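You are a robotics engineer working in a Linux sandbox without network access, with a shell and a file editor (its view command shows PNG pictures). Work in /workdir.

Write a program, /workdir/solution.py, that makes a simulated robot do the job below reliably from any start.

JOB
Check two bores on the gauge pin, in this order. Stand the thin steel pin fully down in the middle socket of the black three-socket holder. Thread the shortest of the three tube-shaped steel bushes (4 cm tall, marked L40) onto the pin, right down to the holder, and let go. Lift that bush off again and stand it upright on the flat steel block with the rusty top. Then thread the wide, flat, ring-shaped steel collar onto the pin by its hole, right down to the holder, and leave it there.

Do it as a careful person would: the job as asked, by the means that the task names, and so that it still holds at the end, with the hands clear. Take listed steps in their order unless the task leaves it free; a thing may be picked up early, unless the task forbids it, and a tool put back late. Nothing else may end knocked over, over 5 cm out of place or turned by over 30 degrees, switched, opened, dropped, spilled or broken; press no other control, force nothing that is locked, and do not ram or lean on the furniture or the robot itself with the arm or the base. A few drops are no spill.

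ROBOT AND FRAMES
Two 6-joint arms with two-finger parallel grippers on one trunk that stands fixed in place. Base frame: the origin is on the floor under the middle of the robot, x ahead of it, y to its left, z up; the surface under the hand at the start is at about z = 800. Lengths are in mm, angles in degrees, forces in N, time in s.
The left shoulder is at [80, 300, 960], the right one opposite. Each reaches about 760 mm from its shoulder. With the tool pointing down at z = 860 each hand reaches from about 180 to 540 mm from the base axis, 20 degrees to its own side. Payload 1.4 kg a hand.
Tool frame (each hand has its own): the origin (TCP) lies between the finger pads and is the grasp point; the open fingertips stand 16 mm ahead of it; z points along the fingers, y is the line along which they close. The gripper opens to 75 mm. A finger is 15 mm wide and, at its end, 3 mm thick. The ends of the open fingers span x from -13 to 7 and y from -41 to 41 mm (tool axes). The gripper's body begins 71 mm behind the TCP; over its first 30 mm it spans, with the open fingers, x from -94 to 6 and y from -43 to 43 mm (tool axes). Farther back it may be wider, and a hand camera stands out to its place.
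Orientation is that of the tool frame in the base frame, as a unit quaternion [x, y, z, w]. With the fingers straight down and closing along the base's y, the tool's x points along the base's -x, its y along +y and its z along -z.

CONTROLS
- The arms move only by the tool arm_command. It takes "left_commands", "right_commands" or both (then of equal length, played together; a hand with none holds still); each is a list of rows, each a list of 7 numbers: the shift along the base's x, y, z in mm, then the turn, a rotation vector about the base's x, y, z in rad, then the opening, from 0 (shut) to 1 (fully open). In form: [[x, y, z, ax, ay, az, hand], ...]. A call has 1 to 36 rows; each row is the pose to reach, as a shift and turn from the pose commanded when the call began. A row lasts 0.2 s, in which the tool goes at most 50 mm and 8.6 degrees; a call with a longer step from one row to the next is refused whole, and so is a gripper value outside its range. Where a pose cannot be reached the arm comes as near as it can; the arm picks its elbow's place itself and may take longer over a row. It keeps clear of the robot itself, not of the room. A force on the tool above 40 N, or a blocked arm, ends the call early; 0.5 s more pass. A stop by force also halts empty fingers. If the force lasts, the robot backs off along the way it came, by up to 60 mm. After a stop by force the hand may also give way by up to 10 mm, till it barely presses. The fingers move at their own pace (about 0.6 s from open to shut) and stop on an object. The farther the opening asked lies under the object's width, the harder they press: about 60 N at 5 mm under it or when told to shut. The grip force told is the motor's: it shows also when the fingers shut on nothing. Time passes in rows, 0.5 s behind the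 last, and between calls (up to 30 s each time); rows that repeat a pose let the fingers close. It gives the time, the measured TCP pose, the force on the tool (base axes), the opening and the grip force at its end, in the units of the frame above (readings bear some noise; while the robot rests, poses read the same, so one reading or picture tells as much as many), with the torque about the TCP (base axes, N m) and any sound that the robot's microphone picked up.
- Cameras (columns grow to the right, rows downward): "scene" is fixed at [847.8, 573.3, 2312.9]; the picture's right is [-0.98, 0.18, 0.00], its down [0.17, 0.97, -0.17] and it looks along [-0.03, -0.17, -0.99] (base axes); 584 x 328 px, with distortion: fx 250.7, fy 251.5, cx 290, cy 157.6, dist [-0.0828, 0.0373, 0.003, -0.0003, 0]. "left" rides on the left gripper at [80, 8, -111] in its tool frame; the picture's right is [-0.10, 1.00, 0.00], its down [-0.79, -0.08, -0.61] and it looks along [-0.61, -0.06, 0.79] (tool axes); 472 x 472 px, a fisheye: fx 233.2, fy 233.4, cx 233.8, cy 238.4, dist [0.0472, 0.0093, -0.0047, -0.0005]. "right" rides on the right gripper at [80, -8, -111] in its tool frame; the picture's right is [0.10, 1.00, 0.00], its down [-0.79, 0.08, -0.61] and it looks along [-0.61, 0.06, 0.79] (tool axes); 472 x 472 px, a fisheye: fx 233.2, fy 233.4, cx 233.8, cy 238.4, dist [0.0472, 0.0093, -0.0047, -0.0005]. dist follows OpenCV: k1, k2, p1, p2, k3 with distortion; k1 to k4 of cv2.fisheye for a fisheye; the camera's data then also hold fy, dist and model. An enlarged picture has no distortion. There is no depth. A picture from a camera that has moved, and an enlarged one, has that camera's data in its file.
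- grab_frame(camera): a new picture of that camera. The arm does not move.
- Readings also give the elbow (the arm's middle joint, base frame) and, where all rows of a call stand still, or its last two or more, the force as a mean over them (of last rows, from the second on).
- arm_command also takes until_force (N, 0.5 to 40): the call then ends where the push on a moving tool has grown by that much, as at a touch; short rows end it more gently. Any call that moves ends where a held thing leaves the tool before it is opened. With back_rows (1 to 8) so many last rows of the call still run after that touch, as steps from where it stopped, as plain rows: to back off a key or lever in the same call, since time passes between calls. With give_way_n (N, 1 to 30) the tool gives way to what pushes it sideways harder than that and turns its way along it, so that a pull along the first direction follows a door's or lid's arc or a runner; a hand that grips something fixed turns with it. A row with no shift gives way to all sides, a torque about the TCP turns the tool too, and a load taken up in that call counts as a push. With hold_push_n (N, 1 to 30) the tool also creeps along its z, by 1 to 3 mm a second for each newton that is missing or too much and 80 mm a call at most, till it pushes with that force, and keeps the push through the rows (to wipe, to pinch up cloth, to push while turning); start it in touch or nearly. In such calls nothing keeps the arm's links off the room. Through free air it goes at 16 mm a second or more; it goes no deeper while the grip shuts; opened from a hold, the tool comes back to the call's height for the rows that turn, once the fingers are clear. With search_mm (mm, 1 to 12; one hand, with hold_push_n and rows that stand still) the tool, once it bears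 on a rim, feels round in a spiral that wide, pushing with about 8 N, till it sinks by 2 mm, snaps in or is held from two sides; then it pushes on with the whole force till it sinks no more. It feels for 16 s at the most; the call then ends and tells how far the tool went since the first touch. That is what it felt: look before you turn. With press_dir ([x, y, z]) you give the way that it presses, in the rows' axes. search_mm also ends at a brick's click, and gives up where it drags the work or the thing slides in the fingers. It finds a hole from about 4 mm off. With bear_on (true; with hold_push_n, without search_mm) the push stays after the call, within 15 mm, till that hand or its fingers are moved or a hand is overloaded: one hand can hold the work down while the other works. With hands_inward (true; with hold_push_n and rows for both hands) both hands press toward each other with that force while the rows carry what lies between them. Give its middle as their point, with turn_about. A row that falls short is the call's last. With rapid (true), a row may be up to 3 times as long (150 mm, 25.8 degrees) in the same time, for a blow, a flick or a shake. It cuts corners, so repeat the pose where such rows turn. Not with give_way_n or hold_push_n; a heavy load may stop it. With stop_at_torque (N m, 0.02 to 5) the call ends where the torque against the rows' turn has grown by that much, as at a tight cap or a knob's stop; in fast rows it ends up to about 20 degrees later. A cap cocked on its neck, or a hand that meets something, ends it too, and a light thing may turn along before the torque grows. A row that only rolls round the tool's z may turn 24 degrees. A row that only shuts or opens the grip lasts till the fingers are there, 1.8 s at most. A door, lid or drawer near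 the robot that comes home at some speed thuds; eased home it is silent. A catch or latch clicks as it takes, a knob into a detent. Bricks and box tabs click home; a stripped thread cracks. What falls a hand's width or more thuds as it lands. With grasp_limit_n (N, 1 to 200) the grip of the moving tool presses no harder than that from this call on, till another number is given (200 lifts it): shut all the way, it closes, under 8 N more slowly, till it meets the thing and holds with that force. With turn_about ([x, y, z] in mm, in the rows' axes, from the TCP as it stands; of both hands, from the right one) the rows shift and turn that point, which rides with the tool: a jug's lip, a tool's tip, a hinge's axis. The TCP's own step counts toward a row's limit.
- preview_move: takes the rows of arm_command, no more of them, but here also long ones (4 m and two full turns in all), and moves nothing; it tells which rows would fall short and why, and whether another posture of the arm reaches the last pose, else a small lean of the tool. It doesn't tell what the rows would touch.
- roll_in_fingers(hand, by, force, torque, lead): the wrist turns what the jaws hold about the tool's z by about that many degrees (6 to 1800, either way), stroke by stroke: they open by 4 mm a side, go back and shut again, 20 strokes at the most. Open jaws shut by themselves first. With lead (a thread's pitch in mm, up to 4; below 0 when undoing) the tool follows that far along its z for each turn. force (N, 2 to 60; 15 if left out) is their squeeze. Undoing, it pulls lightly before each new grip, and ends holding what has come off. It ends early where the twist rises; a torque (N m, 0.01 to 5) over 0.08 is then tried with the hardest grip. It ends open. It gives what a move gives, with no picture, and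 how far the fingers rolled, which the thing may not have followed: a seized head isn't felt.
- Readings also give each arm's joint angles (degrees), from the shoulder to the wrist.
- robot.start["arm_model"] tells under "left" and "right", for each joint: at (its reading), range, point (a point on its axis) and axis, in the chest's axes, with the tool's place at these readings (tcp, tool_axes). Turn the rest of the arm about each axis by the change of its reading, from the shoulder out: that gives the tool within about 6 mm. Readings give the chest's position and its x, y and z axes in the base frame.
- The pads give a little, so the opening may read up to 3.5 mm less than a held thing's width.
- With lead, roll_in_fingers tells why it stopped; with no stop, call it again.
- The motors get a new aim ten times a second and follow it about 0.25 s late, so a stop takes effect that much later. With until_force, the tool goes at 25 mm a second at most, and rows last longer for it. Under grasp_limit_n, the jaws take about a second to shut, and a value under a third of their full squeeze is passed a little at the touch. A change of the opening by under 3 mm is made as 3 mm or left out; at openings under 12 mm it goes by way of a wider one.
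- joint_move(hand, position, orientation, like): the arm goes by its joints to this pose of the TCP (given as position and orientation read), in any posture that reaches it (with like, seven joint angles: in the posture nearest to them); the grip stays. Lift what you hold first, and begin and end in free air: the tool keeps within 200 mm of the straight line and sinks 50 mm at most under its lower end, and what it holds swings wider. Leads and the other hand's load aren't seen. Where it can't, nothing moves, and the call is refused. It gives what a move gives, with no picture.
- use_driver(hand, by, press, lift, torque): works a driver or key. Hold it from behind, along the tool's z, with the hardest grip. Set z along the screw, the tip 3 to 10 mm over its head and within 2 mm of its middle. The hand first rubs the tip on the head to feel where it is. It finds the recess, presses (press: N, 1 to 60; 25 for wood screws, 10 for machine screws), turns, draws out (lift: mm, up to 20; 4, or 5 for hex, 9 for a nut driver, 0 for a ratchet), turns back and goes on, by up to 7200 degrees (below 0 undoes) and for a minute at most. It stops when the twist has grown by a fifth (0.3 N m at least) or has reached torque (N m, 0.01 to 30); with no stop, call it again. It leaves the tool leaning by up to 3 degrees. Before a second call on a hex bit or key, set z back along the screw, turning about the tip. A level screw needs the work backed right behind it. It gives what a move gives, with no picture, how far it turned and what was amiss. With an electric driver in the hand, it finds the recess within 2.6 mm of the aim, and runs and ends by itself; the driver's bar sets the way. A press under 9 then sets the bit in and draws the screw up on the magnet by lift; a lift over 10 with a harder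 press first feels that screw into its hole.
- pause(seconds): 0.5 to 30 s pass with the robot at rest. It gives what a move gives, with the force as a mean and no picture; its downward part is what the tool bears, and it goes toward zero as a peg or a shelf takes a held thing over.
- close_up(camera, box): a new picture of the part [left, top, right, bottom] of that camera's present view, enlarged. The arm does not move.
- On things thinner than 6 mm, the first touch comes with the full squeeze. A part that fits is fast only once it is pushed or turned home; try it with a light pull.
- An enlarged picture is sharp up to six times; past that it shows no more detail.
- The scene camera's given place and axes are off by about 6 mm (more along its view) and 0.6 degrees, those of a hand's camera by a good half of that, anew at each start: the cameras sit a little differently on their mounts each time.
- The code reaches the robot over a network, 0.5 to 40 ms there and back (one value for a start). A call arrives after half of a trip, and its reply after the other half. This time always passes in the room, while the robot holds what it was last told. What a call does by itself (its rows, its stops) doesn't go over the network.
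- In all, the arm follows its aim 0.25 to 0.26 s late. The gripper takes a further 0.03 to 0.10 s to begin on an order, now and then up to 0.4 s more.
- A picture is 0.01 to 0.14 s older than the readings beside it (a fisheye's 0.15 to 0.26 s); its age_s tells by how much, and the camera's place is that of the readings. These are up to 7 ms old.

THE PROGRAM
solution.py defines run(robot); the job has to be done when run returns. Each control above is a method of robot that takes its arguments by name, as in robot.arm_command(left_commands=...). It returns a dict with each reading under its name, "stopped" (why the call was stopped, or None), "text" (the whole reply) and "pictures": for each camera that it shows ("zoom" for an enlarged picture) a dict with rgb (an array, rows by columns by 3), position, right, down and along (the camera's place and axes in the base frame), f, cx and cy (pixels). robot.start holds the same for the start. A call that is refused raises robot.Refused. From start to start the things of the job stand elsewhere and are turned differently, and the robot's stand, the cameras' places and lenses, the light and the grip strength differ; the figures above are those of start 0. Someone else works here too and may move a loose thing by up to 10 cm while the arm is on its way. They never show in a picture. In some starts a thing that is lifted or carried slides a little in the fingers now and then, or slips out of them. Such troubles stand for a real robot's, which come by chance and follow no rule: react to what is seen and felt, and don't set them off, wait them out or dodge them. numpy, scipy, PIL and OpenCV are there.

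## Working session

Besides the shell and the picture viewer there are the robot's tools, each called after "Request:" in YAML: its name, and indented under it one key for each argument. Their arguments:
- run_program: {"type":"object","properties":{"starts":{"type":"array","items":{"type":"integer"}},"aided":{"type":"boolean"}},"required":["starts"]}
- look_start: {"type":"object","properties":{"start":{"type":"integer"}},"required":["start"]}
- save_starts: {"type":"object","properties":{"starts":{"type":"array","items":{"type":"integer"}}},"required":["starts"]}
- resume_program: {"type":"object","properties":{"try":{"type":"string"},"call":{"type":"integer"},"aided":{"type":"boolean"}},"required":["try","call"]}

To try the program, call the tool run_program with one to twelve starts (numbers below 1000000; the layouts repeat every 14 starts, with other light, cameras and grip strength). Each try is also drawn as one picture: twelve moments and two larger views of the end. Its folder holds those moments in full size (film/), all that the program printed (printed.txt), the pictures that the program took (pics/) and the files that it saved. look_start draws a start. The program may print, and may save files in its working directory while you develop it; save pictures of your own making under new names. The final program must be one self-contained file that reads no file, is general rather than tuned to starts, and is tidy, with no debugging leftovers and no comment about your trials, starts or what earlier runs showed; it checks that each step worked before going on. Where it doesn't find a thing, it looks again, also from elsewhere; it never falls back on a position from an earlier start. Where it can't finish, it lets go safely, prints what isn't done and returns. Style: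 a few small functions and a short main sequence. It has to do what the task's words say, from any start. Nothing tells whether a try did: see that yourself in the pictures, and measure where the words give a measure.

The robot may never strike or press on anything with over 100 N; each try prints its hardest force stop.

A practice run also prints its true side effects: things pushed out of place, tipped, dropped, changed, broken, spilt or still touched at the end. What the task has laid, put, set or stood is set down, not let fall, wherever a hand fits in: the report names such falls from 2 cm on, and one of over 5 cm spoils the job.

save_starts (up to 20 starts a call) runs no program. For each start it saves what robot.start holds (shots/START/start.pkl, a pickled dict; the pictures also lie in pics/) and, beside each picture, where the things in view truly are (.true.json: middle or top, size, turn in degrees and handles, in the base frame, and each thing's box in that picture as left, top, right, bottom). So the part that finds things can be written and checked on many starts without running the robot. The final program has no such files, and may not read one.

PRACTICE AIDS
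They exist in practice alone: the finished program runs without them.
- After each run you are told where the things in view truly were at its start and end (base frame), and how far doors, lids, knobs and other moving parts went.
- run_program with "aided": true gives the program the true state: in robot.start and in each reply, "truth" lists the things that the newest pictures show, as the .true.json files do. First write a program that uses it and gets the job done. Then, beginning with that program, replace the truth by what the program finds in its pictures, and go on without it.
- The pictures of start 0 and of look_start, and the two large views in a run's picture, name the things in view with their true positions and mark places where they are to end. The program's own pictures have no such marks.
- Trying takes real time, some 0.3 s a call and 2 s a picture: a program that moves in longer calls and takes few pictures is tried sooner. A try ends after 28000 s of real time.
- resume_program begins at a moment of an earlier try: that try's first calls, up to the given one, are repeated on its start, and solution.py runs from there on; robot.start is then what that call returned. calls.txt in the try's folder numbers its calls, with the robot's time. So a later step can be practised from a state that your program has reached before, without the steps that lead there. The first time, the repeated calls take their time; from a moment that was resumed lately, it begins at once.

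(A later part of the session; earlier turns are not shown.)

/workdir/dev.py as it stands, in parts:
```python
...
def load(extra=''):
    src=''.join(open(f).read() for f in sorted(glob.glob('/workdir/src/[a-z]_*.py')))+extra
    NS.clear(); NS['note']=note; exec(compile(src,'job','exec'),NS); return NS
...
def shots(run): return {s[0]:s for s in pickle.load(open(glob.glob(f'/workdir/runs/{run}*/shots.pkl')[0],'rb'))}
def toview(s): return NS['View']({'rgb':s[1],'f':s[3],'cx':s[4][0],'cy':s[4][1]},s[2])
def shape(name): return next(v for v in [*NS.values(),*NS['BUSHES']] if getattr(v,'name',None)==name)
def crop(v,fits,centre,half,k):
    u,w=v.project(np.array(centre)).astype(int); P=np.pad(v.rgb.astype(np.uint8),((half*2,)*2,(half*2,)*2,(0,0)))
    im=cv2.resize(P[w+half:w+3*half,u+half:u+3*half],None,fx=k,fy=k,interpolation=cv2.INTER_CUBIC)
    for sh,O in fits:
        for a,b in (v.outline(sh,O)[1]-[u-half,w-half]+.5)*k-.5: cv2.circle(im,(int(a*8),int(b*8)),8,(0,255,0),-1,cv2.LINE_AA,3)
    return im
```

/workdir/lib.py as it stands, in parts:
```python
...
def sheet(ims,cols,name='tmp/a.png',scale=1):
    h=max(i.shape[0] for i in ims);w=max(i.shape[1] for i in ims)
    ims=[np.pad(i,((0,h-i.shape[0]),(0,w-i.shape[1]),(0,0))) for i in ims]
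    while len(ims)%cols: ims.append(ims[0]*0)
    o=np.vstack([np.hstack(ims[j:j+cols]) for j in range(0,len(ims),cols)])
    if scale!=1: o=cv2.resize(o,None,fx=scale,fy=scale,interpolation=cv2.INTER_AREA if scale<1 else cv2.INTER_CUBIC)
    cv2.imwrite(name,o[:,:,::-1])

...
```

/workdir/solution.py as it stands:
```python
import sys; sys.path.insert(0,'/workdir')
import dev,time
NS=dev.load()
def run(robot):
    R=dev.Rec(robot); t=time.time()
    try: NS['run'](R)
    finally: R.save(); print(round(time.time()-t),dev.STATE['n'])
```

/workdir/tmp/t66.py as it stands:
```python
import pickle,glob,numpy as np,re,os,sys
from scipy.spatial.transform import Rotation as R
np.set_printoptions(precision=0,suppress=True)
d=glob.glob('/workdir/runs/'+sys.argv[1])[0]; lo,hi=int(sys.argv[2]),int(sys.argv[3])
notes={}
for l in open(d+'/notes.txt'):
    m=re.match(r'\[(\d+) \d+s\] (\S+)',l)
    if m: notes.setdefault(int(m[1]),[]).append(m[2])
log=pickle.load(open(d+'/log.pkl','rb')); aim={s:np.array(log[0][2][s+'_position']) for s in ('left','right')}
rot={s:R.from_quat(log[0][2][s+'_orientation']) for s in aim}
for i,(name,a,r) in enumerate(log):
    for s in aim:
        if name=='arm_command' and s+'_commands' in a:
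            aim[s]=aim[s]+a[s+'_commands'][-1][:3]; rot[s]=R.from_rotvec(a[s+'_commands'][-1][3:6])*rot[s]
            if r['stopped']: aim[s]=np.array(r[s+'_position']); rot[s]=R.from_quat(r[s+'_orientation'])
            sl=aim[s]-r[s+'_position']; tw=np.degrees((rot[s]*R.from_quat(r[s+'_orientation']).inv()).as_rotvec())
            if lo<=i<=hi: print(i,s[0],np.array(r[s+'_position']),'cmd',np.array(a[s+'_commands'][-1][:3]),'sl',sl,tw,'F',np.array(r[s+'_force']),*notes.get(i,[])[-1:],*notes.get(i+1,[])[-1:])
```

```bash
cd /workdir && cp tmp/final_046.py solution.py && awk '{n=substr($1,2)+0; if(n>=33&&n<=215) print}' runs/047_start204/notes.txt | cut -c1-150
```

```text
[33 47s] grip 0.72 d[ 0.2  0.6 -0.3] r[ 0.1  0.3 -0. ]
[36 51s] spot holder 0.88 d[10.2 10.6 -2.9] r[ 1.4 -1.8 -0.6]
[37 51s] grip 0.75 d[-0.2  0.   0.2] r[ 0.9 -0.7 -6.4]
[38 51s] look [0.88 0.75] d[ 0.1 -0.   0.1] r[-0.  0. -0.] d[ 0.5 -0.2 -0.5] r[ 0.9  0.2 -3. ]
[38 51s] lower [-8.91 -4.01 73.37] [-8.8   3.64] [ 4.1 -1.8 -0.3]
[40 56s] look [0.88 0.7 ] d[ 0.5 -0.  -0.6] r[-0.1  0.1  0.3] d[ 0.  -0.1 -0. ] r[-0.1  0.1  0.4]
[40 56s] lower [ 0.18 -0.75 73.18] [-10.52   4.06] [-0.5 -0.6  0.4]
[42 57s] look [0.88 0.73] d[-0.4 -0.1  0.4] r[-0.1 -0.  -0.1] d[-0.1  0.1  0. ] r[ 0.2 -0.  -0.8]
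[42 57s] lower [-0.62  1.27 60.72] [-9.09  3.62] [-3.  -0.2  0.7]
[44 59s] look [0.88 0.73] d[-0.5 -0.9  0. ] r[ 0.2  0.  -0.1] d[-0.1  0.   0.1] r[-0.1 -0.2 -0. ]
[44 59s] total [  1.76 -18.92  13.15] [-4.54 -3.47  0.69]
[44 59s] lower [ 2.12  0.54 53.37] [-9.47  3.87] [0.6 0.  0.9]
[46 61s] look [0.86 0.73] d[-0.3 -0.8  0.1] r[-0.  -0.1 -0. ] d[-0.1 -0.   0.1] r[-0.1 -0.1 -0. ]
[46 61s] lower [ 0.3   1.37 42.1 ] [-9.09  3.92] [-0.6 -0.3  0.9]
[48 63s] look [0.85 0.73] d[ 0.2 -0.5 -0.1] r[ 0.  -0.1 -0.1] d[ 0.2 -0.2 -0.1] r[-0.   0.1 -0. ]
[48 63s] lower [ 0.83  1.06 33.58] [-9.01  3.97] [-0.6  0.5  1.2]
[50 65s] look [0.82 0.72] d[-0.3  0.2  0.1] r[ 0.  -0.1 -0. ] d[-0.1  0.2  0.2] r[ 0.6 -0.5 -3.1]
[50 65s] lower [-0.56  0.18 22.75] [-9.29  4.06] [-0.2  0.2  1.3]
[52 67s] look [0.79 0.64] d[ 0.  -0.3  0.2] r[-0.1 -0.1  0. ] d[-0.9  0.3  0.7] r[-0.6 -0.6 -0.1]
[52 67s] lower [-1.35 -0.07 13.35] [-9.32  4.45] [-0.1  0.2 -0.3]
[54 69s] look [0.77 0.63] d[ 0.3  0.1 -0.2] r[ 0.1 -0.2 -0. ] d[ 0.4 -0.  -0.3] r[0.4 0.3 0. ]
[54 69s] lower [ 0.61 -1.22  3.72] [-9.06  3.92] [0.1 0.3 1.1]
[56 70s] look [0.75 0.65] d[0.2 0.4 0.2] r[ 0.   0.  -0.1] d[ 4.6 -2.8 -0.7] r[-1.1 -0.7  1.9]
[56 70s] lower [ 5.21 -3.64 -0.22] [-10.06   4.27] [0.3 0.9 0.2]
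[58 72s] look [0.75 0.66] d[-0.1  0.4 -0.2] r[-0.   0.1  0. ] d[ 0.8 -0.5 -0. ] r[-0.2 -0.3 -0. ]
[58 72s] lower [ 6.14 -3.97 -0.47] [-10.43   4.47] [ 2.3 -0.9  1.1]
[60 74s] look [0.76 0.63] d[0.3 0.6 0.1] r[ 0.1 -0.1  0. ] d[-0.9  0.6 -0.2] r[ 0.7  0.7 -0.7]
[60 74s] lower [ 3.94 -2.35 -0.92] [-9.55  3.71] [ 2.5 -1.6 -1.1]
[60 74s] dip [ 9.05  0.74 -0.22] [ 2.5 -1.6 -1.1]
[60 74s] drag [0. 0. 0.]
[62 76s] look [0.77] d[-2.6  0.9  0. ] r[-0.1  0.1 -0.1]
[62 76s] dip [ 5.03  0.83 -2.84] [ 8.4 -2.9 -1.2]
[62 76s] drag [ 2.52 -1.03 -0.05]
[64 78s] look [0.77] d[-2.3  2.4  0.1] r[ 0. -0. -0.]
[64 78s] dip [ 5.06  0.82 -3.3 ] [ 6.6 -3.4 -1.3]
[64 78s] drag [ 4.9  -3.39 -0.19]
[66 79s] look [0.77] d[-3.9  2.  -0.1] r[ 0.   0.1 -0.1]
[66 79s] dip [ 5.11  0.84 -3.36] [ 3.6 -2.5  0.5]
[66 79s] drag [ 8.6  -5.3  -0.09]
[68 81s] look [0.77] d[-3.2  1.8 -0.1] r[-0.  -0.  -0.2]
[68 81s] dip [ 5.09  0.84 -3.33] [ 4.2 -3.2 -0.9]
[68 81s] drag [11.8  -7.12  0.03]
[68 81s] TROUBLE the pin doesn't catch in the socket
[74 88s] grip 0.68 d[-4.4  2.4  1.7] r[0.1 0.4 0. ]
[77 91s] spot holder 0.51 d[-36.5  43.7 -10.4] r[ 4.9  3.7 -0.9]
[77 91s] total [-11.2   14.76  14.67] [-4.89 -3.67 -0.16]
[78 91s] grip 0.71 d[ 0.2 -0.1 -0.2] r[-2.3  1.7  9.6]
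[79 91s] wider holder 0.51 0.51 d[-0.1  0.1  0.1] r[0.1 0.  0.1]
[79 91s] look [0.51 0.7 ] d[0.4 0.  0.4] r[-0.1 -0.1 -0. ] d[ 0.6 -0.5 -0.3] r[ 0.1  0.2 -0. ]
[79 91s] total [-11.33  14.53  14.23] [-4.82 -3.57 -0.14]
[79 91s] lower [ 30.64 -29.29  94.85] [-13.75   8.36] [-0.7  0.8  0.4]
[81 99s] look [0.88 0.72] d[-1.3  4.2  0.7] r[-0.2 -0.1 -0.4] d[-0.   0.2 -0.1] r[ 0.5 -0.1 -2.1]
[81 99s] total [-9.85  9.9  13.53] [-4.65 -3.52  0.21]
[81 99s] lower [ 0.29 -9.84 73.95] [-7.92  4.13] [ 6.4 -2.3  1.4]
[83 101s] look [0.88 0.7 ] d[ 0.4 -1.9  0.4] r[-0.2 -0.2 -0.1] d[-0.3  0.   0.1] r[-0.4  0.2  1.2]
[83 101s] lower [-3.    2.88 63.07] [-8.32  3.69] [ 3.  -1.8 -0.7]
[85 103s] look [0.88 0.7 ] d[-0.4 -1.  -0.4] r[-0.  0.  0.] d[ 0.3 -0.1 -0.1] r[-0.3  0.2  2.5]
[85 103s] lower [ 1.01  1.96 57.69] [-9.55  3.91] [ 1.2 -1.3  0.1]
[87 105s] look [0.87 0.72] d[-0.2 -0.9 -0.2] r[-0. -0. -0.] d[-0.1  0.  -0. ] r[ 0.2 -0.1 -1. ]
[87 105s] lower [ 1.64  1.73 52.36] [-9.9   4.05] [-0.2  0.   1.2]
[89 107s] look [0.86 0.71] d[-0.5 -0.6  0.4] r[ 0.   0.  -0.3] d[-0.  -0.   0.1] r[-0.2 -0.2 -0. ]
[89 107s] lower [ 0.27  1.85 41.11] [-9.14  4.02] [-0.2  0.7  1.1]
[91 109s] look [0.84 0.72] d[-0.3 -0.1 -0.5] r[ 0.  -0.1 -0. ] d[0.  0.  0.1] r[ 0.1 -0.1  0. ]
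[91 109s] lower [ 0.24  0.12 31.95] [-9.22  4.12] [-2.8  1.6  0.1]
[93 110s] look [0.83 0.66] d[0.6 1.1 0.5] r[ 0.1 -0.2  0. ] d[-0.3  0.2  0.4] r[-0.2 -0.5 -0.5]
[93 110s] lower [-1.37 -1.24 22.18] [-9.11  4.2 ] [-2.1  0.5  0.8]
[95 112s] look [0.78 0.63] d[0.2 0.4 0.3] r[-0.  -0.1  0.1] d[-0.1  0.1 -0.1] r[ 0.   0.1 -0. ]
[95 112s] lower [ 0.46 -1.96 12.04] [-8.97  4.26] [-0.5  0.   0.9]
[97 114s] look [0.76 0.62] d[ 0.2  0.2 -0.1] r[-0.1 -0.1  0. ] d[ 4.1 -2.4 -0.6] r[-0.  -1.  -2.3]
[97 114s] lower [ 3.4  -3.36  1.91] [-9.86  4.57] [-0.9 -0.5  1.4]
[97 114s] dip [8.96 1.78 2.61] [-0.9 -0.5  1.4]
[97 114s] drag [0. 0. 0.]
[99 116s] look [0.78] d[ 0.1  0.6 -0. ] r[0.  0.2 0.1]
[99 116s] dip [10.15  1.46  0.38] [-0.6 -0.9  2.2]
[99 116s] drag [-0.36 -0.54 -0.01]
[101 118s] look [0.79] d[ 1.7 -0.4 -0.3] r[-0.  -0.1 -0.1]
[101 118s] dip [10.87  0.81  0.4 ] [ 6.3 -3.2  0.8]
[101 118s] drag [-1.95 -0.2   0.32]
[103 120s] look [0.78] d[ 0.2  0.1 -0.7] r[ 0. -0. -0.]
[103 120s] dip [10.21  0.69  0.51] [ 3.5 -2.5  0.9]
[103 120s] drag [-2.11 -0.29  1.03]
[105 122s] look [0.77] d[-0.   0.1  0.1] r[-0.  0.  0.]
[105 122s] dip [ 7.07  0.81 -0.06] [ 4.2 -2.6  1.3]
[105 122s] drag [-2.17 -0.46  0.93]
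[107 123s] look [0.78] d[-1.3  1.7 -0.1] r[-0.   0.  -0.4]
[107 123s] dip [ 4.78  0.81 -2.04] [ 3.  -1.7 -0.4]
[107 123s] drag [-0.89 -2.3   1.02]
[109 125s] look [0.77] d[-3.5  2.8 -0.3] r[-0.  -0.1 -0.1]
[109 125s] dip [ 4.82  0.81 -2.05] [ 2.  -2.1 -0.2]
[109 125s] drag [ 2.69 -5.1   1.37]
[111 127s] look [0.76] d[-1.9  1.4  0.1] r[ 0.   0.1 -0. ]
[111 127s] dip [ 4.86  0.79 -2.11] [ 3.8 -3.5  0.2]
[111 127s] drag [ 4.4  -6.43  1.23]
[113 128s] look [0.76] d[-3.4  2.3 -0.1] r[ 0.1 -0.   0.1]
[113 128s] dip [ 4.83  0.8  -2.02] [ 3.1 -2.8 -1.3]
[113 128s] drag [ 7.9  -8.64  1.3 ]
[115 130s] look [0.77] d[-2.4  1.5 -0.2] r[-0.2  0.  -0.2]
[115 130s] dip [ 4.84  0.8  -2.  ] [ 3.7 -3.2  0.1]
[115 130s] drag [ 10.31 -10.36   1.55]
[115 130s] TROUBLE the pin doesn't catch in the socket
[120 136s] grip 0.70 d[-4.1  2.3  1. ] r[0.4 1.  1.4]
[123 139s] spot holder 0.68 d[-25.8  14.7 -14.5] r[ 4.4  3.8 -0.6]
[123 139s] total [14.63 -1.57 15.39] [-4.38 -3.75  0.6 ]
[124 139s] grip 0.68 d[-0.1  0.2  0.1] r[-0.1 -0.1  0. ]
[125 139s] look [0.71 0.62] d[-0.1 -0.   0.1] r[0.1 0.  0. ] d[ 0.1 -0.1  0. ] r[-0.4 -0.2  1.3]
[125 139s] total [14.69 -1.36 15.28] [-4.44 -3.78  0.6 ]
[125 139s] lower [15.66 -0.58 89.87] [-12.47  11.05] [-2.6 -0.3  0. ]
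[127 145s] look [0.85 0.62] d[-1.6  0.6  1.8] r[-0.4 -0.2 -0.8] d[-0.1  0.2 -0.7] r[0.9 1.2 1.5]
[127 145s] lower [ 3.3  -1.42 76.32] [-7.08  5.37] [-3.5  2.  -3.4]
[129 147s] look [0.84 0.59] d[ 0.2  0.5 -0.2] r[-0.2  0.   0. ] d[ 0.9 -0.9 -0.2] r[-0.2 -0.1 -0. ]
[129 147s] lower [ 0.9  -2.1  64.77] [-6.98  5.6 ] [ 2.8 -1.2 -0.1]
[131 149s] look [0.84 0.67] d[ 0.3  0.4 -0.2] r[ 0.7 -0.   0.4] d[-0.1  0.   0. ] r[-0.   0.1  0.6]
[131 149s] total [16.35 -2.78 13.85] [-4.51 -3.58  0.95]
[131 149s] lower [-0.29  0.48 54.14] [-7.46  6.51] [ 2.7 -2.4  0. ]
[133 151s] look [0.83 0.67] d[ 0.1 -0.4 -0.2] r[-0.1 -0.  -0.1] d[-0.1  0.2  0.2] r[-0.2 -0.5  0. ]
[133 151s] total [16.32 -2.55 14.06] [-4.43 -3.55  1.05]
[133 151s] lower [-0.16  0.33 47.87] [-8.45  6.88] [ 2.2 -1.   0.7]
[135 152s] look [0.83 0.67] d[-0.4 -1.2  0.1] r[-0.5 -0.1 -0.4] d[-0.2  0.1  0.2] r[-0.2 -0.  -0. ]
[135 152s] lower [ 0.26  0.12 40.21] [-8.24  6.37] [0.  0.5 0.6]
[137 154s] look [0.83 0.7 ] d[0.2 0.6 0. ] r[0.  0.  0.1] d[-0.   0.1  0. ] r[ 0.5 -0.2 -3.3]
[137 154s] lower [ 1.62 -0.28 30.95] [-7.85  6.3 ] [ 1.6 -1.2  1.1]
[139 156s] look [0.81 0.67] d[-0.6 -0.9  0.2] r[ 0.4 -0.1  0.2] d[-0.3  0.1  0.4] r[-0.4 -0.5 -1.6]
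[139 156s] lower [ 0.38  1.15 21.77] [-8.07  7.2 ] [-0.7 -0.3  1. ]
[141 158s] look [0.78 0.66] d[0.1 0.6 0.6] r[-0.3 -0.2 -0.3] d[ 0.2  0.  -0.1] r[0.3 0.  0. ]
[141 158s] lower [-1.23 -0.8   9.24] [-7.21  5.59] [1.4 0.8 0.5]
[143 160s] look [0.76 0.62] d[ 0.8  1.3 -0.6] r[ 0.  -0.2  0.2] d[ 0.1 -0.  -0.2] r[0.3 0.1 0. ]
[143 160s] lower [ 0.07 -1.76  2.96] [-7.47  5.73] [ 0.3 -0.4  1.1]
[145 162s] look [0.74 0.62] d[ 0.4 -0.5 -0.1] r[-0.1 -0.1 -0.1] d[ 0.4 -0.4 -0.4] r[ 0.5  0.4 -0.6]
[145 162s] lower [ 0.62 -0.46 -0.66] [-7.41  5.79] [-0.1 -1.1  0.8]
[145 162s] dip [5.27 0.01 0.04] [-0.1 -1.1  0.8]
[145 162s] drag [0. 0. 0.]
[147 164s] look [0.74] d[ 0.4  0.1 -0.3] r[ 0.1 -0.1  0.1]
[147 164s] dip [ 5.34 -0.    0.  ] [ 1.6 -2.   1. ]
[147 164s] drag [-0.28  0.    0.26]
[149 166s] look [0.74] d[ 0.  -0.2 -0.5] r[ 0.  0. -0.]
[149 166s] dip [5.28 0.01 0.06] [ 2.8 -2.4  0.4]
[149 166s] drag [-0.38  0.29  0.76]
[151 168s] look [0.74] d[0.  0.2 0. ] r[-0.  -0.1  0. ]
[151 168s] dip [ 2.22  0.26 -0.71] [ 2.8 -1.3  0.3]
[151 168s] drag [-0.3   0.05  0.77]
[153 169s] look [0.74] d[-4.1  3.3  0.1] r[-0.1 -0.  -0.7]
[153 169s] dip [ 1.32  0.18 -3.38] [ 4.2 -1.9 -0.9]
[153 169s] drag [ 3.71 -3.41  0.71]
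[155 171s] look [0.75] d[-4.5  2.3  1.5] r[ 0.1  0.1 -0.9]
[155 171s] total [24.85 -9.14 13.12] [-4.02 -2.99  2.84]
[155 171s] sink [ 0.86 -1.   -5.19] [-4.99  4.37] [-3.7  0.6 -0.3]
[157 173s] look [0.77] d[-0.6  0.5  1.5] r[ 0.1  0.2 -0.2]
[157 173s] total [25.18 -9.59 11.57] [-4.09 -3.24  3.08]
[157 173s] sink [  0.77  -0.98 -10.29] [-1.91  2.  ] [-3.4  2.4 -0.9]
[159 175s] look [0.76] d[-0.9  1.   1.1] r[ 0.1  0.2 -0.3]
[159 175s] total [ 25.87 -10.43  10.45] [-4.22 -3.45  3.36]
[159 175s] sink [  0.49  -0.73 -17.58] [-0.08 -0.05] [-2.8  1.8 -2.2]
[161 176s] look [0.75] d[0.2 0.2 0.1] r[-0.  -0.2  0.1]
[161 176s] total [ 25.88 -10.61  10.35] [-4.21 -3.24  3.26]
[161 176s] sink [  0.33  -0.77 -20.39] [ 0.31 -0.2 ] [-1.8  0.8  0.9]
[163 178s] look [0.76] d[-0.  -0.2 -0.1] r[-0.1 -0.2 -0. ]
[163 178s] total [ 26.04 -10.45  10.5 ] [-4.14 -3.09  3.27]
[163 178s] sink [  0.65  -0.73 -24.05] [ 0.57 -0.3 ] [-0.1  0.  -0.2]
[167 183s] seat pin 0.62 d[-1.5  1.1  1.6] r[ 0.4  0.  -0. ]
[174 190s] survey {'holder': [431.0, 146.0], 'block': [630.0, 129.0], 'bush L40': [557.0, 1.0], 'collar': [451.0, -69.0], "stub's flange": [671.0, 278
[174 190s] plan bush L40 right 3.96 pitch 40.00 [431. 146. 830.] False
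[177 210s] spot bush L40 0.60 d[-6.1 26.8  2.4] r[ 2.2 -0.  -2.2]
[182 216s] look [0.9] d[-1.6 -1.   1.4] r[-0.1  0.6  0.1]
[185 219s] look [0.9] d[-0.  -1.6 -1.2] r[-0.   0.1 -0. ]
[185 219s] grasp error [0.22 1.53 1.1 ]
[186 219s] lengths [0.88 0.74 0.7 ]
[187 220s] width 38.4
[189 223s] grip 0.77 d[-0.6  1.2  0.9] r[ 0.4 -0.4 -0. ]
[192 227s] spot holder 0.77 d[-6.  -2.8  1.7] r[-0.5  1.  -2.1]
[193 227s] grip 0.79 d[0.1 0.1 0. ] r[ 0.  -0.1 -0. ]
[194 227s] look [0.77 0.63] d[ 0.  -0.1 -0. ] r[-0. -0. -0.] d[ 0.4  0.4 -0.1] r[ 0.5 -0.3  0. ]
[194 227s] lower [ 6.96  1.23 78.87] [-1.33 -1.79] [-3.6 -5.8 -4.2]
[196 233s] look [0.78 0.6 ] d[-1.4 -0.9 -1.4] r[-0.2  0.  -0.1] d[-0.  -0.1  0.4] r[ 0.8 -0.7  1.3]
[196 233s] lower [ 3.03 -0.94 70.26] [-0.88 -1.15] [ -7.3 -11.   -4.4]
[198 235s] look [0.79 0.58] d[0.6 1.1 0.8] r[ 0.2 -0.1  0. ] d[ 0.   0.  -0.5] r[-1.1  0.6  0.1]
[198 235s] lower [ 0.07 -0.29 60.89] [0.62 0.98] [-4.4 -6.3 -2.9]
[200 237s] look [0.77 0.6 ] d[-0.1  0.2  1. ] r[ 0.1 -0.3 -0.1] d[-0.1  0.1  0.1] r[0.2 0.2 1.5]
[200 237s] lower [-2.1  -1.85 40.74] [1.28 1.42] [ 2.5  2.  -1.7]
[202 239s] look [0.75 0.61] d[0.3 0.1 0.6] r[ 0.1 -0.1 -0.1] d[ 0.1  0.1 -0. ] r[-0.  -0.1  0. ]
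[202 239s] lower [-0.59 -0.13 32.12] [0.51 0.39] [ 4.5  5.7 -1.9]
[204 241s] look [0.71 0.61] d[-0.3 -0.3 -1.9] r[-0.  -0.3 -0. ] d[-0.3 -0.3  0. ] r[-0.2  0.2  1.1]
[204 241s] lower [ 0.44  0.76 24.09] [0.36 0.03] [ 8.3 10.5 -1.8]
[206 243s] look [0.62 0.64] d[0.4 0.4 2.1] r[-0.   0.3  0.1] d[-0.1  0.   0.1] r[ 0.3 -0.   0.9]
[206 243s] lower [-1.22 -1.11  9.84] [ 0.03 -0.3 ] [ 3.2  4.9 -2.1]
[208 245s] look [0.63 0.67] d[-0.1  0.1 -0.9] r[-0.  -0.2  0.1] d[ 0.2  0.1 -0.1] r[-0.2  0.  -0. ]
[208 245s] lower [ 2.13  2.46 10.53] [-0.6  -0.93] [ 0.5 -0.4 -2.3]
[210 247s] look [0.61 0.67] d[-0.1 -0.2 -0.3] r[0.2 0.5 0. ] d[-0.2 -0.2  0. ] r[-0.   0.1  0. ]
[210 247s] lower [0.23 0.63 4.77] [-0.83 -0.5 ] [ 0.2 -1.3 -1.1]
[212 249s] wider holder 0.60 0.60 d[-0.  0.  0.] r[0. 0. 0.]
[212 249s] look [0.6  0.67] d[ 0.2 -0.1 -0.2] r[-0.2  0.  -0.1] d[ 0.3  0.3 -0.1] r[ 0.2 -0.2  0. ]
[212 249s] lower [-0.08  0.2   0.43] [-0.53 -0.08] [-3.9 -4.6 -2.4]
```

```bash
cd /workdir && python tmp/t66.py '047*' 35 100
```

```text
39 l [481. 131. 941.] cmd [  9.   4. -10.] sl [ 4. -1. -0.] [-1. -1. -0.] F [-0. -1.  0.] lower
41 l [481. 133. 930.] cmd [  1.   1. -10.] sl [ 5. -2.  2.] [-1. -1. -0.] F [-3. -0.  1.] lower
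43 l [483. 131. 922.] cmd [  1.  -1. -10.] sl [ 3. -1. -1.] [-1. -1. -0.] F [1. 0. 1.] lower
45 l [482. 131. 911.] cmd [ -2.  -1. -10.] sl [ 3. -2.  1.] [-1. -1. -0.] F [-1. -0.  1.] lower
47 l [482. 130. 902.] cmd [ -0.  -1. -10.] sl [ 3. -2. -1.] [-1. -1.  0.] F [-1.  0.  1.] lower
49 l [480. 130. 892.] cmd [ -1.  -1. -10.] sl [ 3. -3.  0.] [-0. -1.  0.] F [-0.  0.  1.] lower
51 l [480. 129. 882.] cmd [  1.  -0. -10.] sl [ 4. -2. -0.] [-0. -1.  0.] F [-0.  0. -0.] lower
53 l [482. 128. 872.] cmd [  1.  -1. -10.] sl [ 3. -2. -1.] [ 0. -1.  0.] F [0. 0. 1.] lower
55 l [482. 128. 869.] cmd [-1.  1. -4.] sl [ 3. -1. -1.] [-0. -1.  0.] F [0. 1. 0.] lower
57 l [482. 128. 869.] cmd [-4.  3.  0.] sl [-2.  2. -1.] [ 0. -0.  0.] F [ 2. -1.  1.] lower
59 l [481. 130. 869.] cmd [-5.  3.  0.] sl [-6.  4. -0.] [1. 1. 0.] F [ 2. -2. -1.] drag
61 l [475. 132. 866.] cmd [-3.  2. -1.] sl [-4.  4.  1.] [ 1.  0. -0.] F [ 8. -3. -1.] drag
63 l [473. 134. 866.] cmd [-3.  2. -1.] sl [-5.  4.  1.] [ 0.  0. -0.] F [ 7. -3. -1.] drag
65 l [469. 136. 866.] cmd [-3.  2. -1.] sl [-4.  4.  0.] [ 0.  1. -0.] F [ 4. -2.  0.] drag
67 l [466. 138. 866.] cmd [-3.  2. -1.] sl [-4.  5. -0.] [0. 1. 0.] F [ 4. -3. -1.] TROUBLE
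70 l [456. 144. 935.] cmd [ 0.  0. 82.] sl [ 6. -1. 13.] [-1. -2. -0.] F [ 4. -2. -2.]
73 r [ 228. -400.  959.] cmd [0. 0. 0.] sl [-2. -0.  1.] [-0.  0.  0.] F [ 1. -0. -0.] grip
75 l [485. 116. 961.] cmd [ 25. -31.  11.] sl [ 2. -4. -2.] [-1. -0. -0.] F [1. 1. 1.]
80 l [458. 136. 943.] cmd [-26.  25.  -9.] sl [2. 1. 8.] [-0. -1.  0.] F [ 6. -2.  1.] lower
82 l [454. 146. 932.] cmd [ -1.  10. -10.] sl [4. 0. 8.] [-1. -2. -0.] F [ 3. -2. -1.] lower
84 l [457. 145. 926.] cmd [  2.  -3. -10.] sl [ 4. -1.  4.] [-0. -1. -0.] F [ 1. -1.  0.] lower
86 l [457. 144. 920.] cmd [ -1.  -2. -10.] sl [ 3. -2. -1.] [-0. -1. -0.] F [-0.  0.  1.] lower
88 l [456. 143. 910.] cmd [ -1.  -2. -10.] sl [ 3. -3.  0.] [-1. -1.  0.] F [-0.  1.  1.] lower
90 l [456. 142. 900.] cmd [ -0.  -2. -10.] sl [ 3. -3.  0.] [-0. -1.  0.] F [-3.  2.  0.] lower
92 l [455. 141. 890.] cmd [ -0.  -0. -10.] sl [ 4. -2. -0.] [-1. -1.  0.] F [-2.  0.  1.] lower
94 l [457. 140. 881.] cmd [  1.   1. -10.] sl [ 3. -1. -0.] [-0. -1.  0.] F [-0.  0.  1.] lower
96 l [456. 142. 871.] cmd [ -1.   2. -10.] sl [ 4. -1. -1.] [ 0. -1. -0.] F [-1. -0.  1.] drag
98 l [457. 142. 869.] cmd [ 1.  2. -4.] sl [ 3.  1. -2.] [ 0. -1. -0.] F [-1. -1.  2.] drag
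100 l [459. 142. 868.] cmd [-3.  3. -1.] sl [-2.  3. -2.] [0. 0. 0.] F [ 6. -3.  1.] drag
```

```bash
cd /workdir && cat > tmp/t80.py <<'E'
import sys; sys.path.insert(0,'/workdir')
import dev,numpy as np,cv2
from lib import *
NS=dev.load(); S=dev.shots(sys.argv[1])
ims=[]
for n in map(int,sys.argv[2:]):
    s=S[n]; v=dev.toview(s); fits=[(dev.shape(a),w) for a,w in s[5]]
    pin=[w for sh,w in fits if sh.name=='pin']
    c=(pin[0]@np.array([0,0,20,1]))[:3] if pin else (fits[0][1]@np.array([0,0,45,1]))[:3]
    ims+= [dev.crop(v,[],c,90,2),dev.crop(v,fits,c,90,2)]
sheet(ims,4,'tmp/a.png',1)
E
python tmp/t80.py 047 54 56 97 145
```

```text
(no output)
```

```bash
cd /workdir && cat src/a_vision.py
```

```text
"""Check two bores on the gauge pin.

Things are found by fitting their outlines to camera pictures. The arms are
soft and misread their pose, so every grasp and every placing is steered by
the hand's own camera, relative to the thing itself.
Poses are 4x4 matrices, lengths mm; a thing's origin is the middle of its foot.
"""
from itertools import cycle, product

import cv2
import numpy as np
from scipy.spatial.transform import Rotation

TABLE = 800.0
SAFE = TABLE + 95  # clears all that stands on the table
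FOUND = 0.4  # share of an outline that must lie on edges
UP = np.array([0.0, 0.0, 1.0])
SPOTS = np.array([[x, y, TABLE] for x in range(280, 730, 15) for y in range(-405, 410, 15)])
inv, norm, normal = np.linalg.inv, np.linalg.norm, np.random.default_rng(0).normal


class Trouble(Exception):
    """A step did not go as planned."""


# ---------------------------------------------------------------- geometry

def turn(vector):
    return Rotation.from_rotvec(vector).as_matrix()


def turn_between(start, end):
    return Rotation.from_matrix(end[:3, :3] @ start[:3, :3].T).as_rotvec()


def pose(position, rotation=np.eye(3)):
    result = np.eye(4)
    result[:3, :3], result[:3, 3] = rotation, position
    return result


def moved(start, shift, vector=(0, 0, 0)):
    return pose(start[:3, 3] + shift, turn(vector) @ start[:3, :3])


def swung(start, point, vector):
    """A pose turned about a point."""
    return pose(point + turn(vector) @ (start[:3, 3] - point), turn(vector) @ start[:3, :3])


def carry(frame, points):
    return np.asarray(points) @ frame[:3, :3].T + frame[:3, 3]


def upright(x, y, yaw=0.0, z=TABLE):
    return pose([x, y, z], turn(UP * yaw))


def lying(tube, x, y, yaw):
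    """The pose of a tube on its side, x up, with its middle over a point of the table."""
    toppled = pose([-tube.height / 2, 0, 0], np.diag([1, -1, 1])[::-1])
    return upright(x, y, yaw, TABLE + tube.radius) @ toppled


def reverse(tube, frame):
    """The pose in which a tube fills the same place with its ends swapped."""
    return frame @ pose(UP * tube.height, turn([np.pi, 0, 0]))


def lies(frame):
    return abs(frame[2, 2]) < 0.3


def leans(frame):
    return 0.3 <= frame[2, 2] < 0.85


def stands(frame):
    return frame[2, 2] >= 0.85


def righted(frame, axis=UP):
    """A pose turned the shortest way till its z is along an axis."""
    return moved(frame, 0, Rotation.align_vectors([axis], [frame[:3, 2]])[0].as_rotvec())


def middle(shape, where):
    return carry(where, UP * shape.height / 2)


def yaw_of(frame, axis=0):
    return np.arctan2(frame[1, axis], frame[0, axis])


def settled(shape, frame):
    """The nearest pose in which a thing rests on the table."""
    if lies(frame):
        return lying(shape, *middle(shape, frame)[:2], yaw_of(frame, 2))
    if leans(frame):
        return moved(frame, UP * (TABLE + shape.radius * norm(frame[:2, 2]) - frame[2, 3]))
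    return upright(*frame[:2, 3], yaw_of(frame))


def apart(a, b):
    return norm(a[:2, 3] - b[:2, 3])


# ------------------------------------------------------------------ shapes
# edges(eye) lists the outline seen from eye: a point and a direction per mm.
# tone is the colour of the top's patches against the table's, with its tolerance
# (logarithms of brightness, red over green, green over blue).

DARK = ((-1.0, 0.02, 0.0), (0.6, 0.08, 0.1))
RUSTY = ((-0.2, 0.2, 0.06), (0.6, 0.14, 0.1))
STEEL = ((-0.6, 0.03, 0.02), (1.5, 0.1, 0.1))
BRIGHT = ((-0.1, 0.0, 0.0), (0.7, 0.08, 0.1))


def arc(radius, z, first=0.0, last=2 * np.pi, x=0.0):
    count = int((last - first) * radius) + 1
    angle = first + (last - first) * (np.arange(count) + 0.5) / count
    c, s, o = np.cos(angle), np.sin(angle), np.zeros(count)
    return np.c_[x + radius * c, radius * s, o + z, -s, c, o]


def line(start, end):
    span = np.subtract(end, start)
    count = int(norm(span)) + 1
    return np.c_[start + np.outer((np.arange(count) + 0.5) / count, span),
                 np.tile(span / norm(span), (count, 1))]


class Tube:
    """A chamfered cylinder, solid if its bore is 0."""
    grain, yaws, chamfer = 1.5, [0.0], 0.8

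    def __init__(self, name, tone, radius, bore, height):
        self.name, self.tone = name, tone
        self.radius, self.bore, self.height = radius, bore, height
        self.patches = [(0, 0, height)]

    def edges(self, eye):
        r, h, c = self.radius, self.height, self.chamfer
        half = np.arccos(min(1, r / norm(eye[:2])))
        sides = np.arctan2(eye[1], eye[0]) + np.array([-half, half])
        parts = [arc(r, z, *sides) for z in (c, h - c)]
        parts += [line([x, y, 1], [x, y, h - 1])
                  for x, y in zip(r * np.cos(sides), r * np.sin(sides))]
        if not 0 < eye[2] < h:
            parts += [arc(rim, h * (eye[2] > 0)) for rim in (r - c, self.bore) if rim]
        return np.vstack(parts)

    def side(self, eye):
        """A grid of points, 1 mm apart, on the side that faces eye."""
        facing = np.arctan2(eye[1], eye[0])
        return np.array([arc(self.radius, z, facing - 1, facing + 1)[:, :3]
                         for z in range(3, self.height - 2)])

    def distance(self, points):
        return np.maximum(norm(points[..., :2], axis=-1) - self.radius,
                          abs(points[..., 2] - self.height / 2) - self.height / 2)


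class Box:
    """A cuboid with round holes (x, radius) in its top."""
    grain, yaws, bevel = 2.0, np.radians(np.arange(0, 180, 6)), 0.3

    def __init__(self, name, tone, length, width, height, holes=()):
        self.name, self.tone, self.height, self.holes = name, tone, height, holes
        self.half = np.array([length, width]) / 2
        self.radius = norm(self.half)
        self.patches = [(length / 3, 0, height), (-length / 3, 0, height)]

    def edges(self, eye):
        (a, b), h = self.half - self.bevel, self.height - self.bevel
        corners = [(a, b), (-a, b), (-a, -b), (a, -b), (a, b)]
        facing = [eye[1] > b, eye[0] < -a, eye[1] < -b, eye[0] > a]
        parts = [arc(radius, self.height, x=x) for x, radius in self.holes]
        for i, (p, q) in enumerate(zip(corners, corners[1:])):
            parts.append(line([*p, h], [*q, h]))
            if facing[i]:
                parts.append(line([*p, 0], [*q, 0]))
            if facing[i] or facing[i - 1]:
                parts.append(line([*p, 0], [*p, h]))
        return np.vstack(parts)

    def distance(self, points):
        return np.maximum((abs(points[..., :2]) - self.half).max(-1),
                          points[..., 2] - self.height)


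class Fingers:
    """The open fingers' outline as the hand's camera sees it, in tool axes."""
    grain, height = 0.7, 0
    knots = np.array([[6.5, 49.4, -23], [6.5, 44.45, -9.3], [6.5, 40.1, 16],
                      [6.5, 37.5, 16], [-6.5, 37.5, 16], [-30.4, 37.5, -17]])

    def edges(self, eye):
        return np.vstack([line(p, q)
                          for knots in (self.knots, self.knots * [1, -1, 1])
                          for p, q in zip(knots, knots[1:])])


HOLDER = Box("holder", DARK, 130, 44, 30, [(-40, 8.12), (0, 8.62), (40, 9.12)])
BLOCK = Box("block", RUSTY, 100, 60, 35)
PIN = Tube("pin", BRIGHT, 8.44, 0, 60)
COLLAR = Tube("collar", STEEL, 30, 18.8, 22)
BUSHES = [Tube(f"bush L{height}", STEEL, 20, 13.3, height) for height in (40, 50, 60)]
BUSH, LONG_BUSH = BUSHES[0], BUSHES[-1]
STUB = Tube("stub's flange", STEEL, 37, 0, 12)
GRIP_HEIGHT = {PIN: 52, BUSH: 28, COLLAR: 21}


# ------------------------------------------------------------------ vision

def camera_pose(picture):
    axes = np.array([picture["right"], picture["down"], picture["along"]]).T
    return pose(picture["position"], Rotation.from_matrix(axes).as_matrix())


class View:
    """An undistorted picture, with the pose of the camera that took it."""

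    def __init__(self, picture, camera):
        self.camera, self.eye, self.f = camera, camera[:3, 3], picture["f"]
        self.centre = np.array([picture["cx"], picture["cy"]])
        self.rgb = picture["rgb"].astype(np.float32)
        self.smooth = cv2.GaussianBlur(self.rgb, (0, 0), 0.7)
        steps = norm(np.diff(cv2.blur(self.smooth, (1, 7)), axis=1), axis=2)
        self.noise = 1.5 * np.median(steps) + 0.3

    def project(self, points):
        local = carry(inv(self.camera), points)
        return self.centre + self.f * local[..., :2] / np.maximum(local[..., 2:], 1)

    def zoom_at(self, where):
        """Pixels per mm at a pose."""
        return self.f / max(carry(inv(self.camera), where[:3, 3])[2], 50)

    def outline(self, shape, where):
        """The outline's points, their pixels, and its normals in the picture."""
        edges = shape.edges(carry(inv(where), self.eye))
        points = carry(where, edges[:, :3])
        pixels = self.project(points)
        along = self.project(points + 0.1 * edges[:, 3:] @ where[:3, :3].T) - pixels
        length = norm(along, axis=1) + 1e-9
        spaced = np.diff(np.cumsum(length) // (0.1 * shape.grain * self.zoom_at(where)), prepend=-1) > 0
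        return points[spaced], pixels[spaced], (along[:, ::-1] * [1, -1] / length[:, None])[spaced]

    def crossings(self, pixels, normals, reach):
        """Offsets and strengths (0 to 1) of the sharp edges along each normal."""
        steps = np.arange(-reach - 4, reach + 4.1, 0.5)
        across = pixels[:, None] + steps[:, None] * normals[:, None]
        along = normals[:, None, ::-1] * [-1, 1]
        colour = np.mean([cv2.remap(self.smooth, np.float32(across + k * along), None,
                                    cv2.INTER_LINEAR, borderMode=cv2.BORDER_REPLICATE)
                          for k in range(-3, 4)], axis=0)
        fine = norm(colour[:, 10:-6] - colour[:, 6:-10], axis=2) / 2
        wide = norm(colour[:, 16:] - colour[:, :-16], axis=2) / 8
        a, b, c = fine[:, :-2], fine[:, 1:-1], fine[:, 2:]
        offsets = steps[9:-9] + np.clip((a - c) / np.minimum(a - 2 * b + c, -1e-6), -1, 1) / 4
        inside = ((pixels > 3) & (pixels < np.subtract(self.rgb.shape[1::-1], 4))).all(1)
        sharp = np.maximum(b - wide[:, 1:-1], 0) * (b >= a) * (b > c) * inside[:, None]
        return offsets, sharp ** 2 / (sharp ** 2 + self.noise ** 2)

    def fit(self, shape, guess, slack):
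        """Pull a pose onto the edges; slack is its doubt (mm, degrees).

        Returns the share of the outline that lies on edges, and the pose.
        """
        prior = np.diag(np.repeat([slack[0], np.radians(slack[1])], 3) ** -2.0)
        where = guess
        for width in (1, 0.7, 0.5, 0.35, 0.25, 0.2):
            width = max(0.7, width * self.zoom_at(guess))
            points, pixels, normals = self.outline(shape, where)
            offsets, strength = self.crossings(pixels, normals, np.ceil(3 * width + 1))
            motions = [*np.eye(3), *(np.cross(e, points - where[:3, 3]) for e in np.eye(3))]
            slopes = np.array([((self.project(points + 1e-4 * m) - pixels) * normals).sum(1)
                               for m in motions]).T / 1e-4
            gone = np.r_[where[:3, 3] - guess[:3, 3], turn_between(guess, where)]
            step = np.zeros(6)
            for _ in range(6):
                match = strength * np.exp(-0.5 * ((offsets - (slopes @ step)[:, None]) / width) ** 2)
                weight = match ** 2 / ((match ** 2).sum(1, keepdims=True) + 0.1) / (2 * width) ** 2
                step = np.linalg.solve(slopes.T * weight.sum(1) @ slopes + prior,
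                                       slopes.T @ (weight * offsets).sum(1) - prior @ gone)
            where = moved(where, step[:3], step[3:])
        return match.max(1).mean(), where

    def directions(self, scale):
        """A scaled-down map of sharp edges, as cosine and sine of twice their angle."""
        small = cv2.resize(self.rgb, None, fx=scale, fy=scale, interpolation=cv2.INTER_AREA)
        (gx, gy), wide = ([cv2.Sobel(cv2.GaussianBlur(small, (0, 0), blur), -1, *axis) / 8
                           for axis in ((1, 0), (0, 1))] for blur in (0.8, 2.5))
        power = (gx * gx + gy * gy).sum(2) + 1e-6
        sharp = np.maximum(np.sqrt(power) - norm(np.dstack(wide), axis=2), 0) ** 2
        weight = sharp / (sharp + np.median(power) + 0.1) / power
        return np.dstack([(gx * gx - gy * gy).sum(2) * weight, 2 * (gx * gy).sum(2) * weight])

    def seek(self, shape, guesses, reach):
        """Slide each guess across the picture by up to reach mm; best matches first."""
        scale = min(1, 1 / shape.grain / np.median([self.zoom_at(g) for g in guesses]))
        field, border = self.directions(scale), 400
        size = field.shape[1::-1]
        field = np.pad(field, ((border, border), (border, border), (0, 0)))
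        matches = []
        for guess in guesses:
            _, pixels, normals = self.outline(shape, guess)
            cells = np.round((pixels + 0.5) * scale - 0.5).astype(int)
            room = int(reach * self.zoom_at(guess) * scale) + 1
            low, high = cells.min(0), cells.max(0) + 1
            if min(low) - room < -border or max(high - size) + room > border:
                continue
            stencil = np.zeros((*(high - low)[::-1], 2), np.float32)
            a, b = normals.T
            np.add.at(stencil, tuple((cells - low).T[::-1]), np.c_[a * a - b * b, 2 * a * b])
            (u0, v0), (u1, v1) = low + border - room, high + border + room
            scores = cv2.matchTemplate(field[v0:v1, u0:u1], stencil, cv2.TM_CCORR)
            _, score, _, spot = cv2.minMaxLoc(scores)
            shift = self.camera[:3, :2] @ np.subtract(spot, room) / scale / self.zoom_at(guess)
            ray = guess[:3, 3] - self.eye
            matches.append((score / len(cells), swung(guess, self.eye, np.cross(ray, shift) / (ray @ ray))))
        return [where for _, where in sorted(matches, key=lambda m: -m[0])]

    def scatter(self, shape, poses, count, alike):
        """The first so many poses, with only a few at any one spot of the picture."""
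        kept, spots = [], np.zeros((0, 2))
        for where in poses:
            spot = self.project([middle(shape, where)])
            if len(kept) < count and sum(norm(spots - spot, axis=1) < 12 * self.zoom_at(where)) < alike:
                kept, spots = kept + [where], np.r_[spots, spot]
        return kept

    def find(self, shape, guess, slack, reach, tries=40):
        """The best fit within reach mm of a guess, tried at many distances and tilts.

        Two further rounds go on from the best places so far.
        """
        ray = (guess[:3, 3] - self.eye) / norm(guess[:3, 3] - self.eye)
        fits, shifts, spread = [self.fit(shape, guess, slack)], [0], np.radians(slack[1])
        for draws in normal(size=(3, tries, 4)):
            guesses = [moved(guess, shift + ray * draw[0] * slack[0], draw[1:] * spread)
                       for shift, draw in zip(cycle(shifts), draws)]
            starts = self.scatter(shape, self.seek(shape, guesses, reach), tries // 20, 2 + tries // 40)
            fits += [self.fit(shape, start, slack) for start in starts]
            fits.sort(key=lambda fit: (0.1 * norm((fit[1] - guess)[:3, 2]) / spread) ** 2 - fit[0])
            shifts, reach = [middle(shape, at) - middle(shape, guess) for _, at in fits[:3]], min(reach, 10)
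        return fits[0]

    def sample(self, image, points):
        """An image's values at a grid of points, not a number outside of it."""
        return cv2.remap(image, np.float32(self.project(points)), None,
                         cv2.INTER_LINEAR, borderValue=(np.nan,) * 3)

    def ink(self, tube, where):
        """How much print there is on the lower and on the upper half of a tube's side.

        Print has thin dark strokes across the tube, while reflections run along it.
        """
        side = self.sample(self.smooth, carry(where, tube.side(carry(inv(where), self.eye))))
        grey = cv2.blur(np.log(np.nan_to_num(side).mean(2) + 1), (2, 1))
        strokes = cv2.morphologyEx(grey, cv2.MORPH_BLACKHAT, np.ones((6, 1)))
        return [np.sqrt(np.mean(half ** 2)) + 0.003 for half in (strokes[3:16], strokes[-16:-3])]

    def suits(self, shape, patches):
        """How well (0 to 1) the colour at each point would suit a thing's top."""
        size = int(25 * self.zoom_at(pose(SPOTS.mean(0))))
        soft = np.log(cv2.blur(self.rgb, (size, size)) + 1)
        table, tops = (self.sample(soft, [points])[0] for points in (SPOTS, patches))
        red, green, blue = (tops - np.nanmedian(table, axis=0)).T
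        misfit = (np.c_[green, red - green, green - blue] - shape.tone[0]) / shape.tone[1]
        return np.nan_to_num(np.exp(-0.5 * (misfit ** 4).sum(1)))

    def hunt(self, shape, guesses, slack):
        """Fits of a thing resting on the table, from guesses up to 35 mm off."""
        for guess in self.scatter(shape, self.seek(shape, guesses, 35), 30, 2) if guesses else []:
            ray, drop = guess[:3, 3] - self.eye, (settled(shape, guess) - guess)[2, 3]
            yield self.fit(shape, settled(shape, moved(guess, ray * drop / ray[2])), slack)

    def scan(self, shape, slack):
        """Places on the table where a thing of this shape may stand, with their scores."""
        cells = coarse(SPOTS[self.suits(shape, SPOTS + UP * shape.height) > 0.5])
        guesses = [upright(x, y, yaw) for x, y in cells for yaw in shape.yaws]
        return [(quality * self.suits(shape, carry(where, shape.patches)).mean(), where)
                for quality, where in self.hunt(shape, guesses, slack)]

    def shading_runs_along(self, tube, where):
        colour = self.sample(self.smooth, carry(where, tube.side(carry(inv(where), self.eye))))
        along, across = (np.mean(np.diff(colour, axis=axis) ** 2) for axis in (0, 1))
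        return across > 3.5 * along

    def scan_fallen(self, tube, slack, before):
        """Places where a tube has come to lie, or the bush to lean, since an earlier view; with scores."""
        change = norm(self.smooth - before.smooth, axis=2)
        change = np.float32(change > 4 * np.median(change) + 2)
        cells = coarse(SPOTS[self.sample(cv2.blur(change, (15, 15)), [SPOTS + UP * tube.radius])[0] > 0.4])
        finds = []
        for yaws in np.radians(np.arange(0, 180, 7.5)).reshape(4, -1):
            guesses = [lying(tube, x, y, yaw) for x, y in cells for yaw in yaws]
            finds += [(quality + 0.2, where) for quality, where in self.hunt(tube, guesses, slack)
                      if quality > FOUND and self.shading_runs_along(tube, where)]
        if tube is BUSH:
            guesses = [settled(tube, upright(x, y, yaw) @ pose(0, turn([0, tilt, 0]))) for x, y in cells
                       for yaw in np.radians(np.arange(0, 360, 15)) for tilt in np.radians([48, 60])]
            finds += [(quality, where) for quality, where in self.hunt(tube, guesses, (slack[0], 5))
                      if quality > 0.57 and leans(where)]
        note("fallen", [(round(q, 2), middle(tube, w)[:2].round().tolist(), round(w[2, 2], 1)) for q, w in finds], quiet=not finds)
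        return [(score, where) for score, where in finds
                if self.sample(change, carry(where, tube.side(carry(inv(where), self.eye)))).mean() > 0.5]


def coarse(spots):
    return np.unique(np.round(spots[:, :2] / 50) * 50, axis=0)


def scene_view(robot):
    """The whole work area from the fixed camera, stitched from enlarged pictures."""
    whole = robot.start["pictures"]["scene"]
    camera, frame = camera_pose(whole), np.array(whole["rgb"].shape[1::-1])
    pixels = View(whole, camera).project(np.vstack([SPOTS, SPOTS + 70 * UP]))
    size = frame * np.clip(whole["f"] / 1500, 1 / 6, 1)
    low = np.clip(pixels.min(0) - 3, 0, frame - size)
    high = np.clip(pixels.max(0) + 3 - size, low, frame - size)
    columns, rows = map(np.linspace, low, high, np.ceil((high - low) / (size - 4)).astype(int) + 1)
    tiles = [zoom(robot, "scene", (u, v), (u, v) + size) for u in columns for v in rows]
    f = tiles[0]["f"]
    shifts = [-np.array([tile["cx"], tile["cy"]]) * f / tile["f"] for tile in tiles]
    corner = np.min(shifts, axis=0)
    rgb = np.zeros((*(np.ptp(shifts, axis=0) + frame).astype(int)[::-1], 3), np.uint8)
    for tile, shift in zip(tiles, shifts):
        cv2.warpAffine(tile["rgb"], np.c_[np.eye(2) * f / tile["f"], shift - corner],
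                       rgb.shape[1::-1], rgb, borderMode=cv2.BORDER_TRANSPARENT)
    return View({"rgb": rgb, "f": f, "cx": -corner[0], "cy": -corner[1]}, camera)


def zoom(robot, camera, low, high):
    box = [round(float(edge)) for edge in (*low, *high)]
    return robot.close_up(camera=camera, box=box)["pictures"]["zoom"]
```

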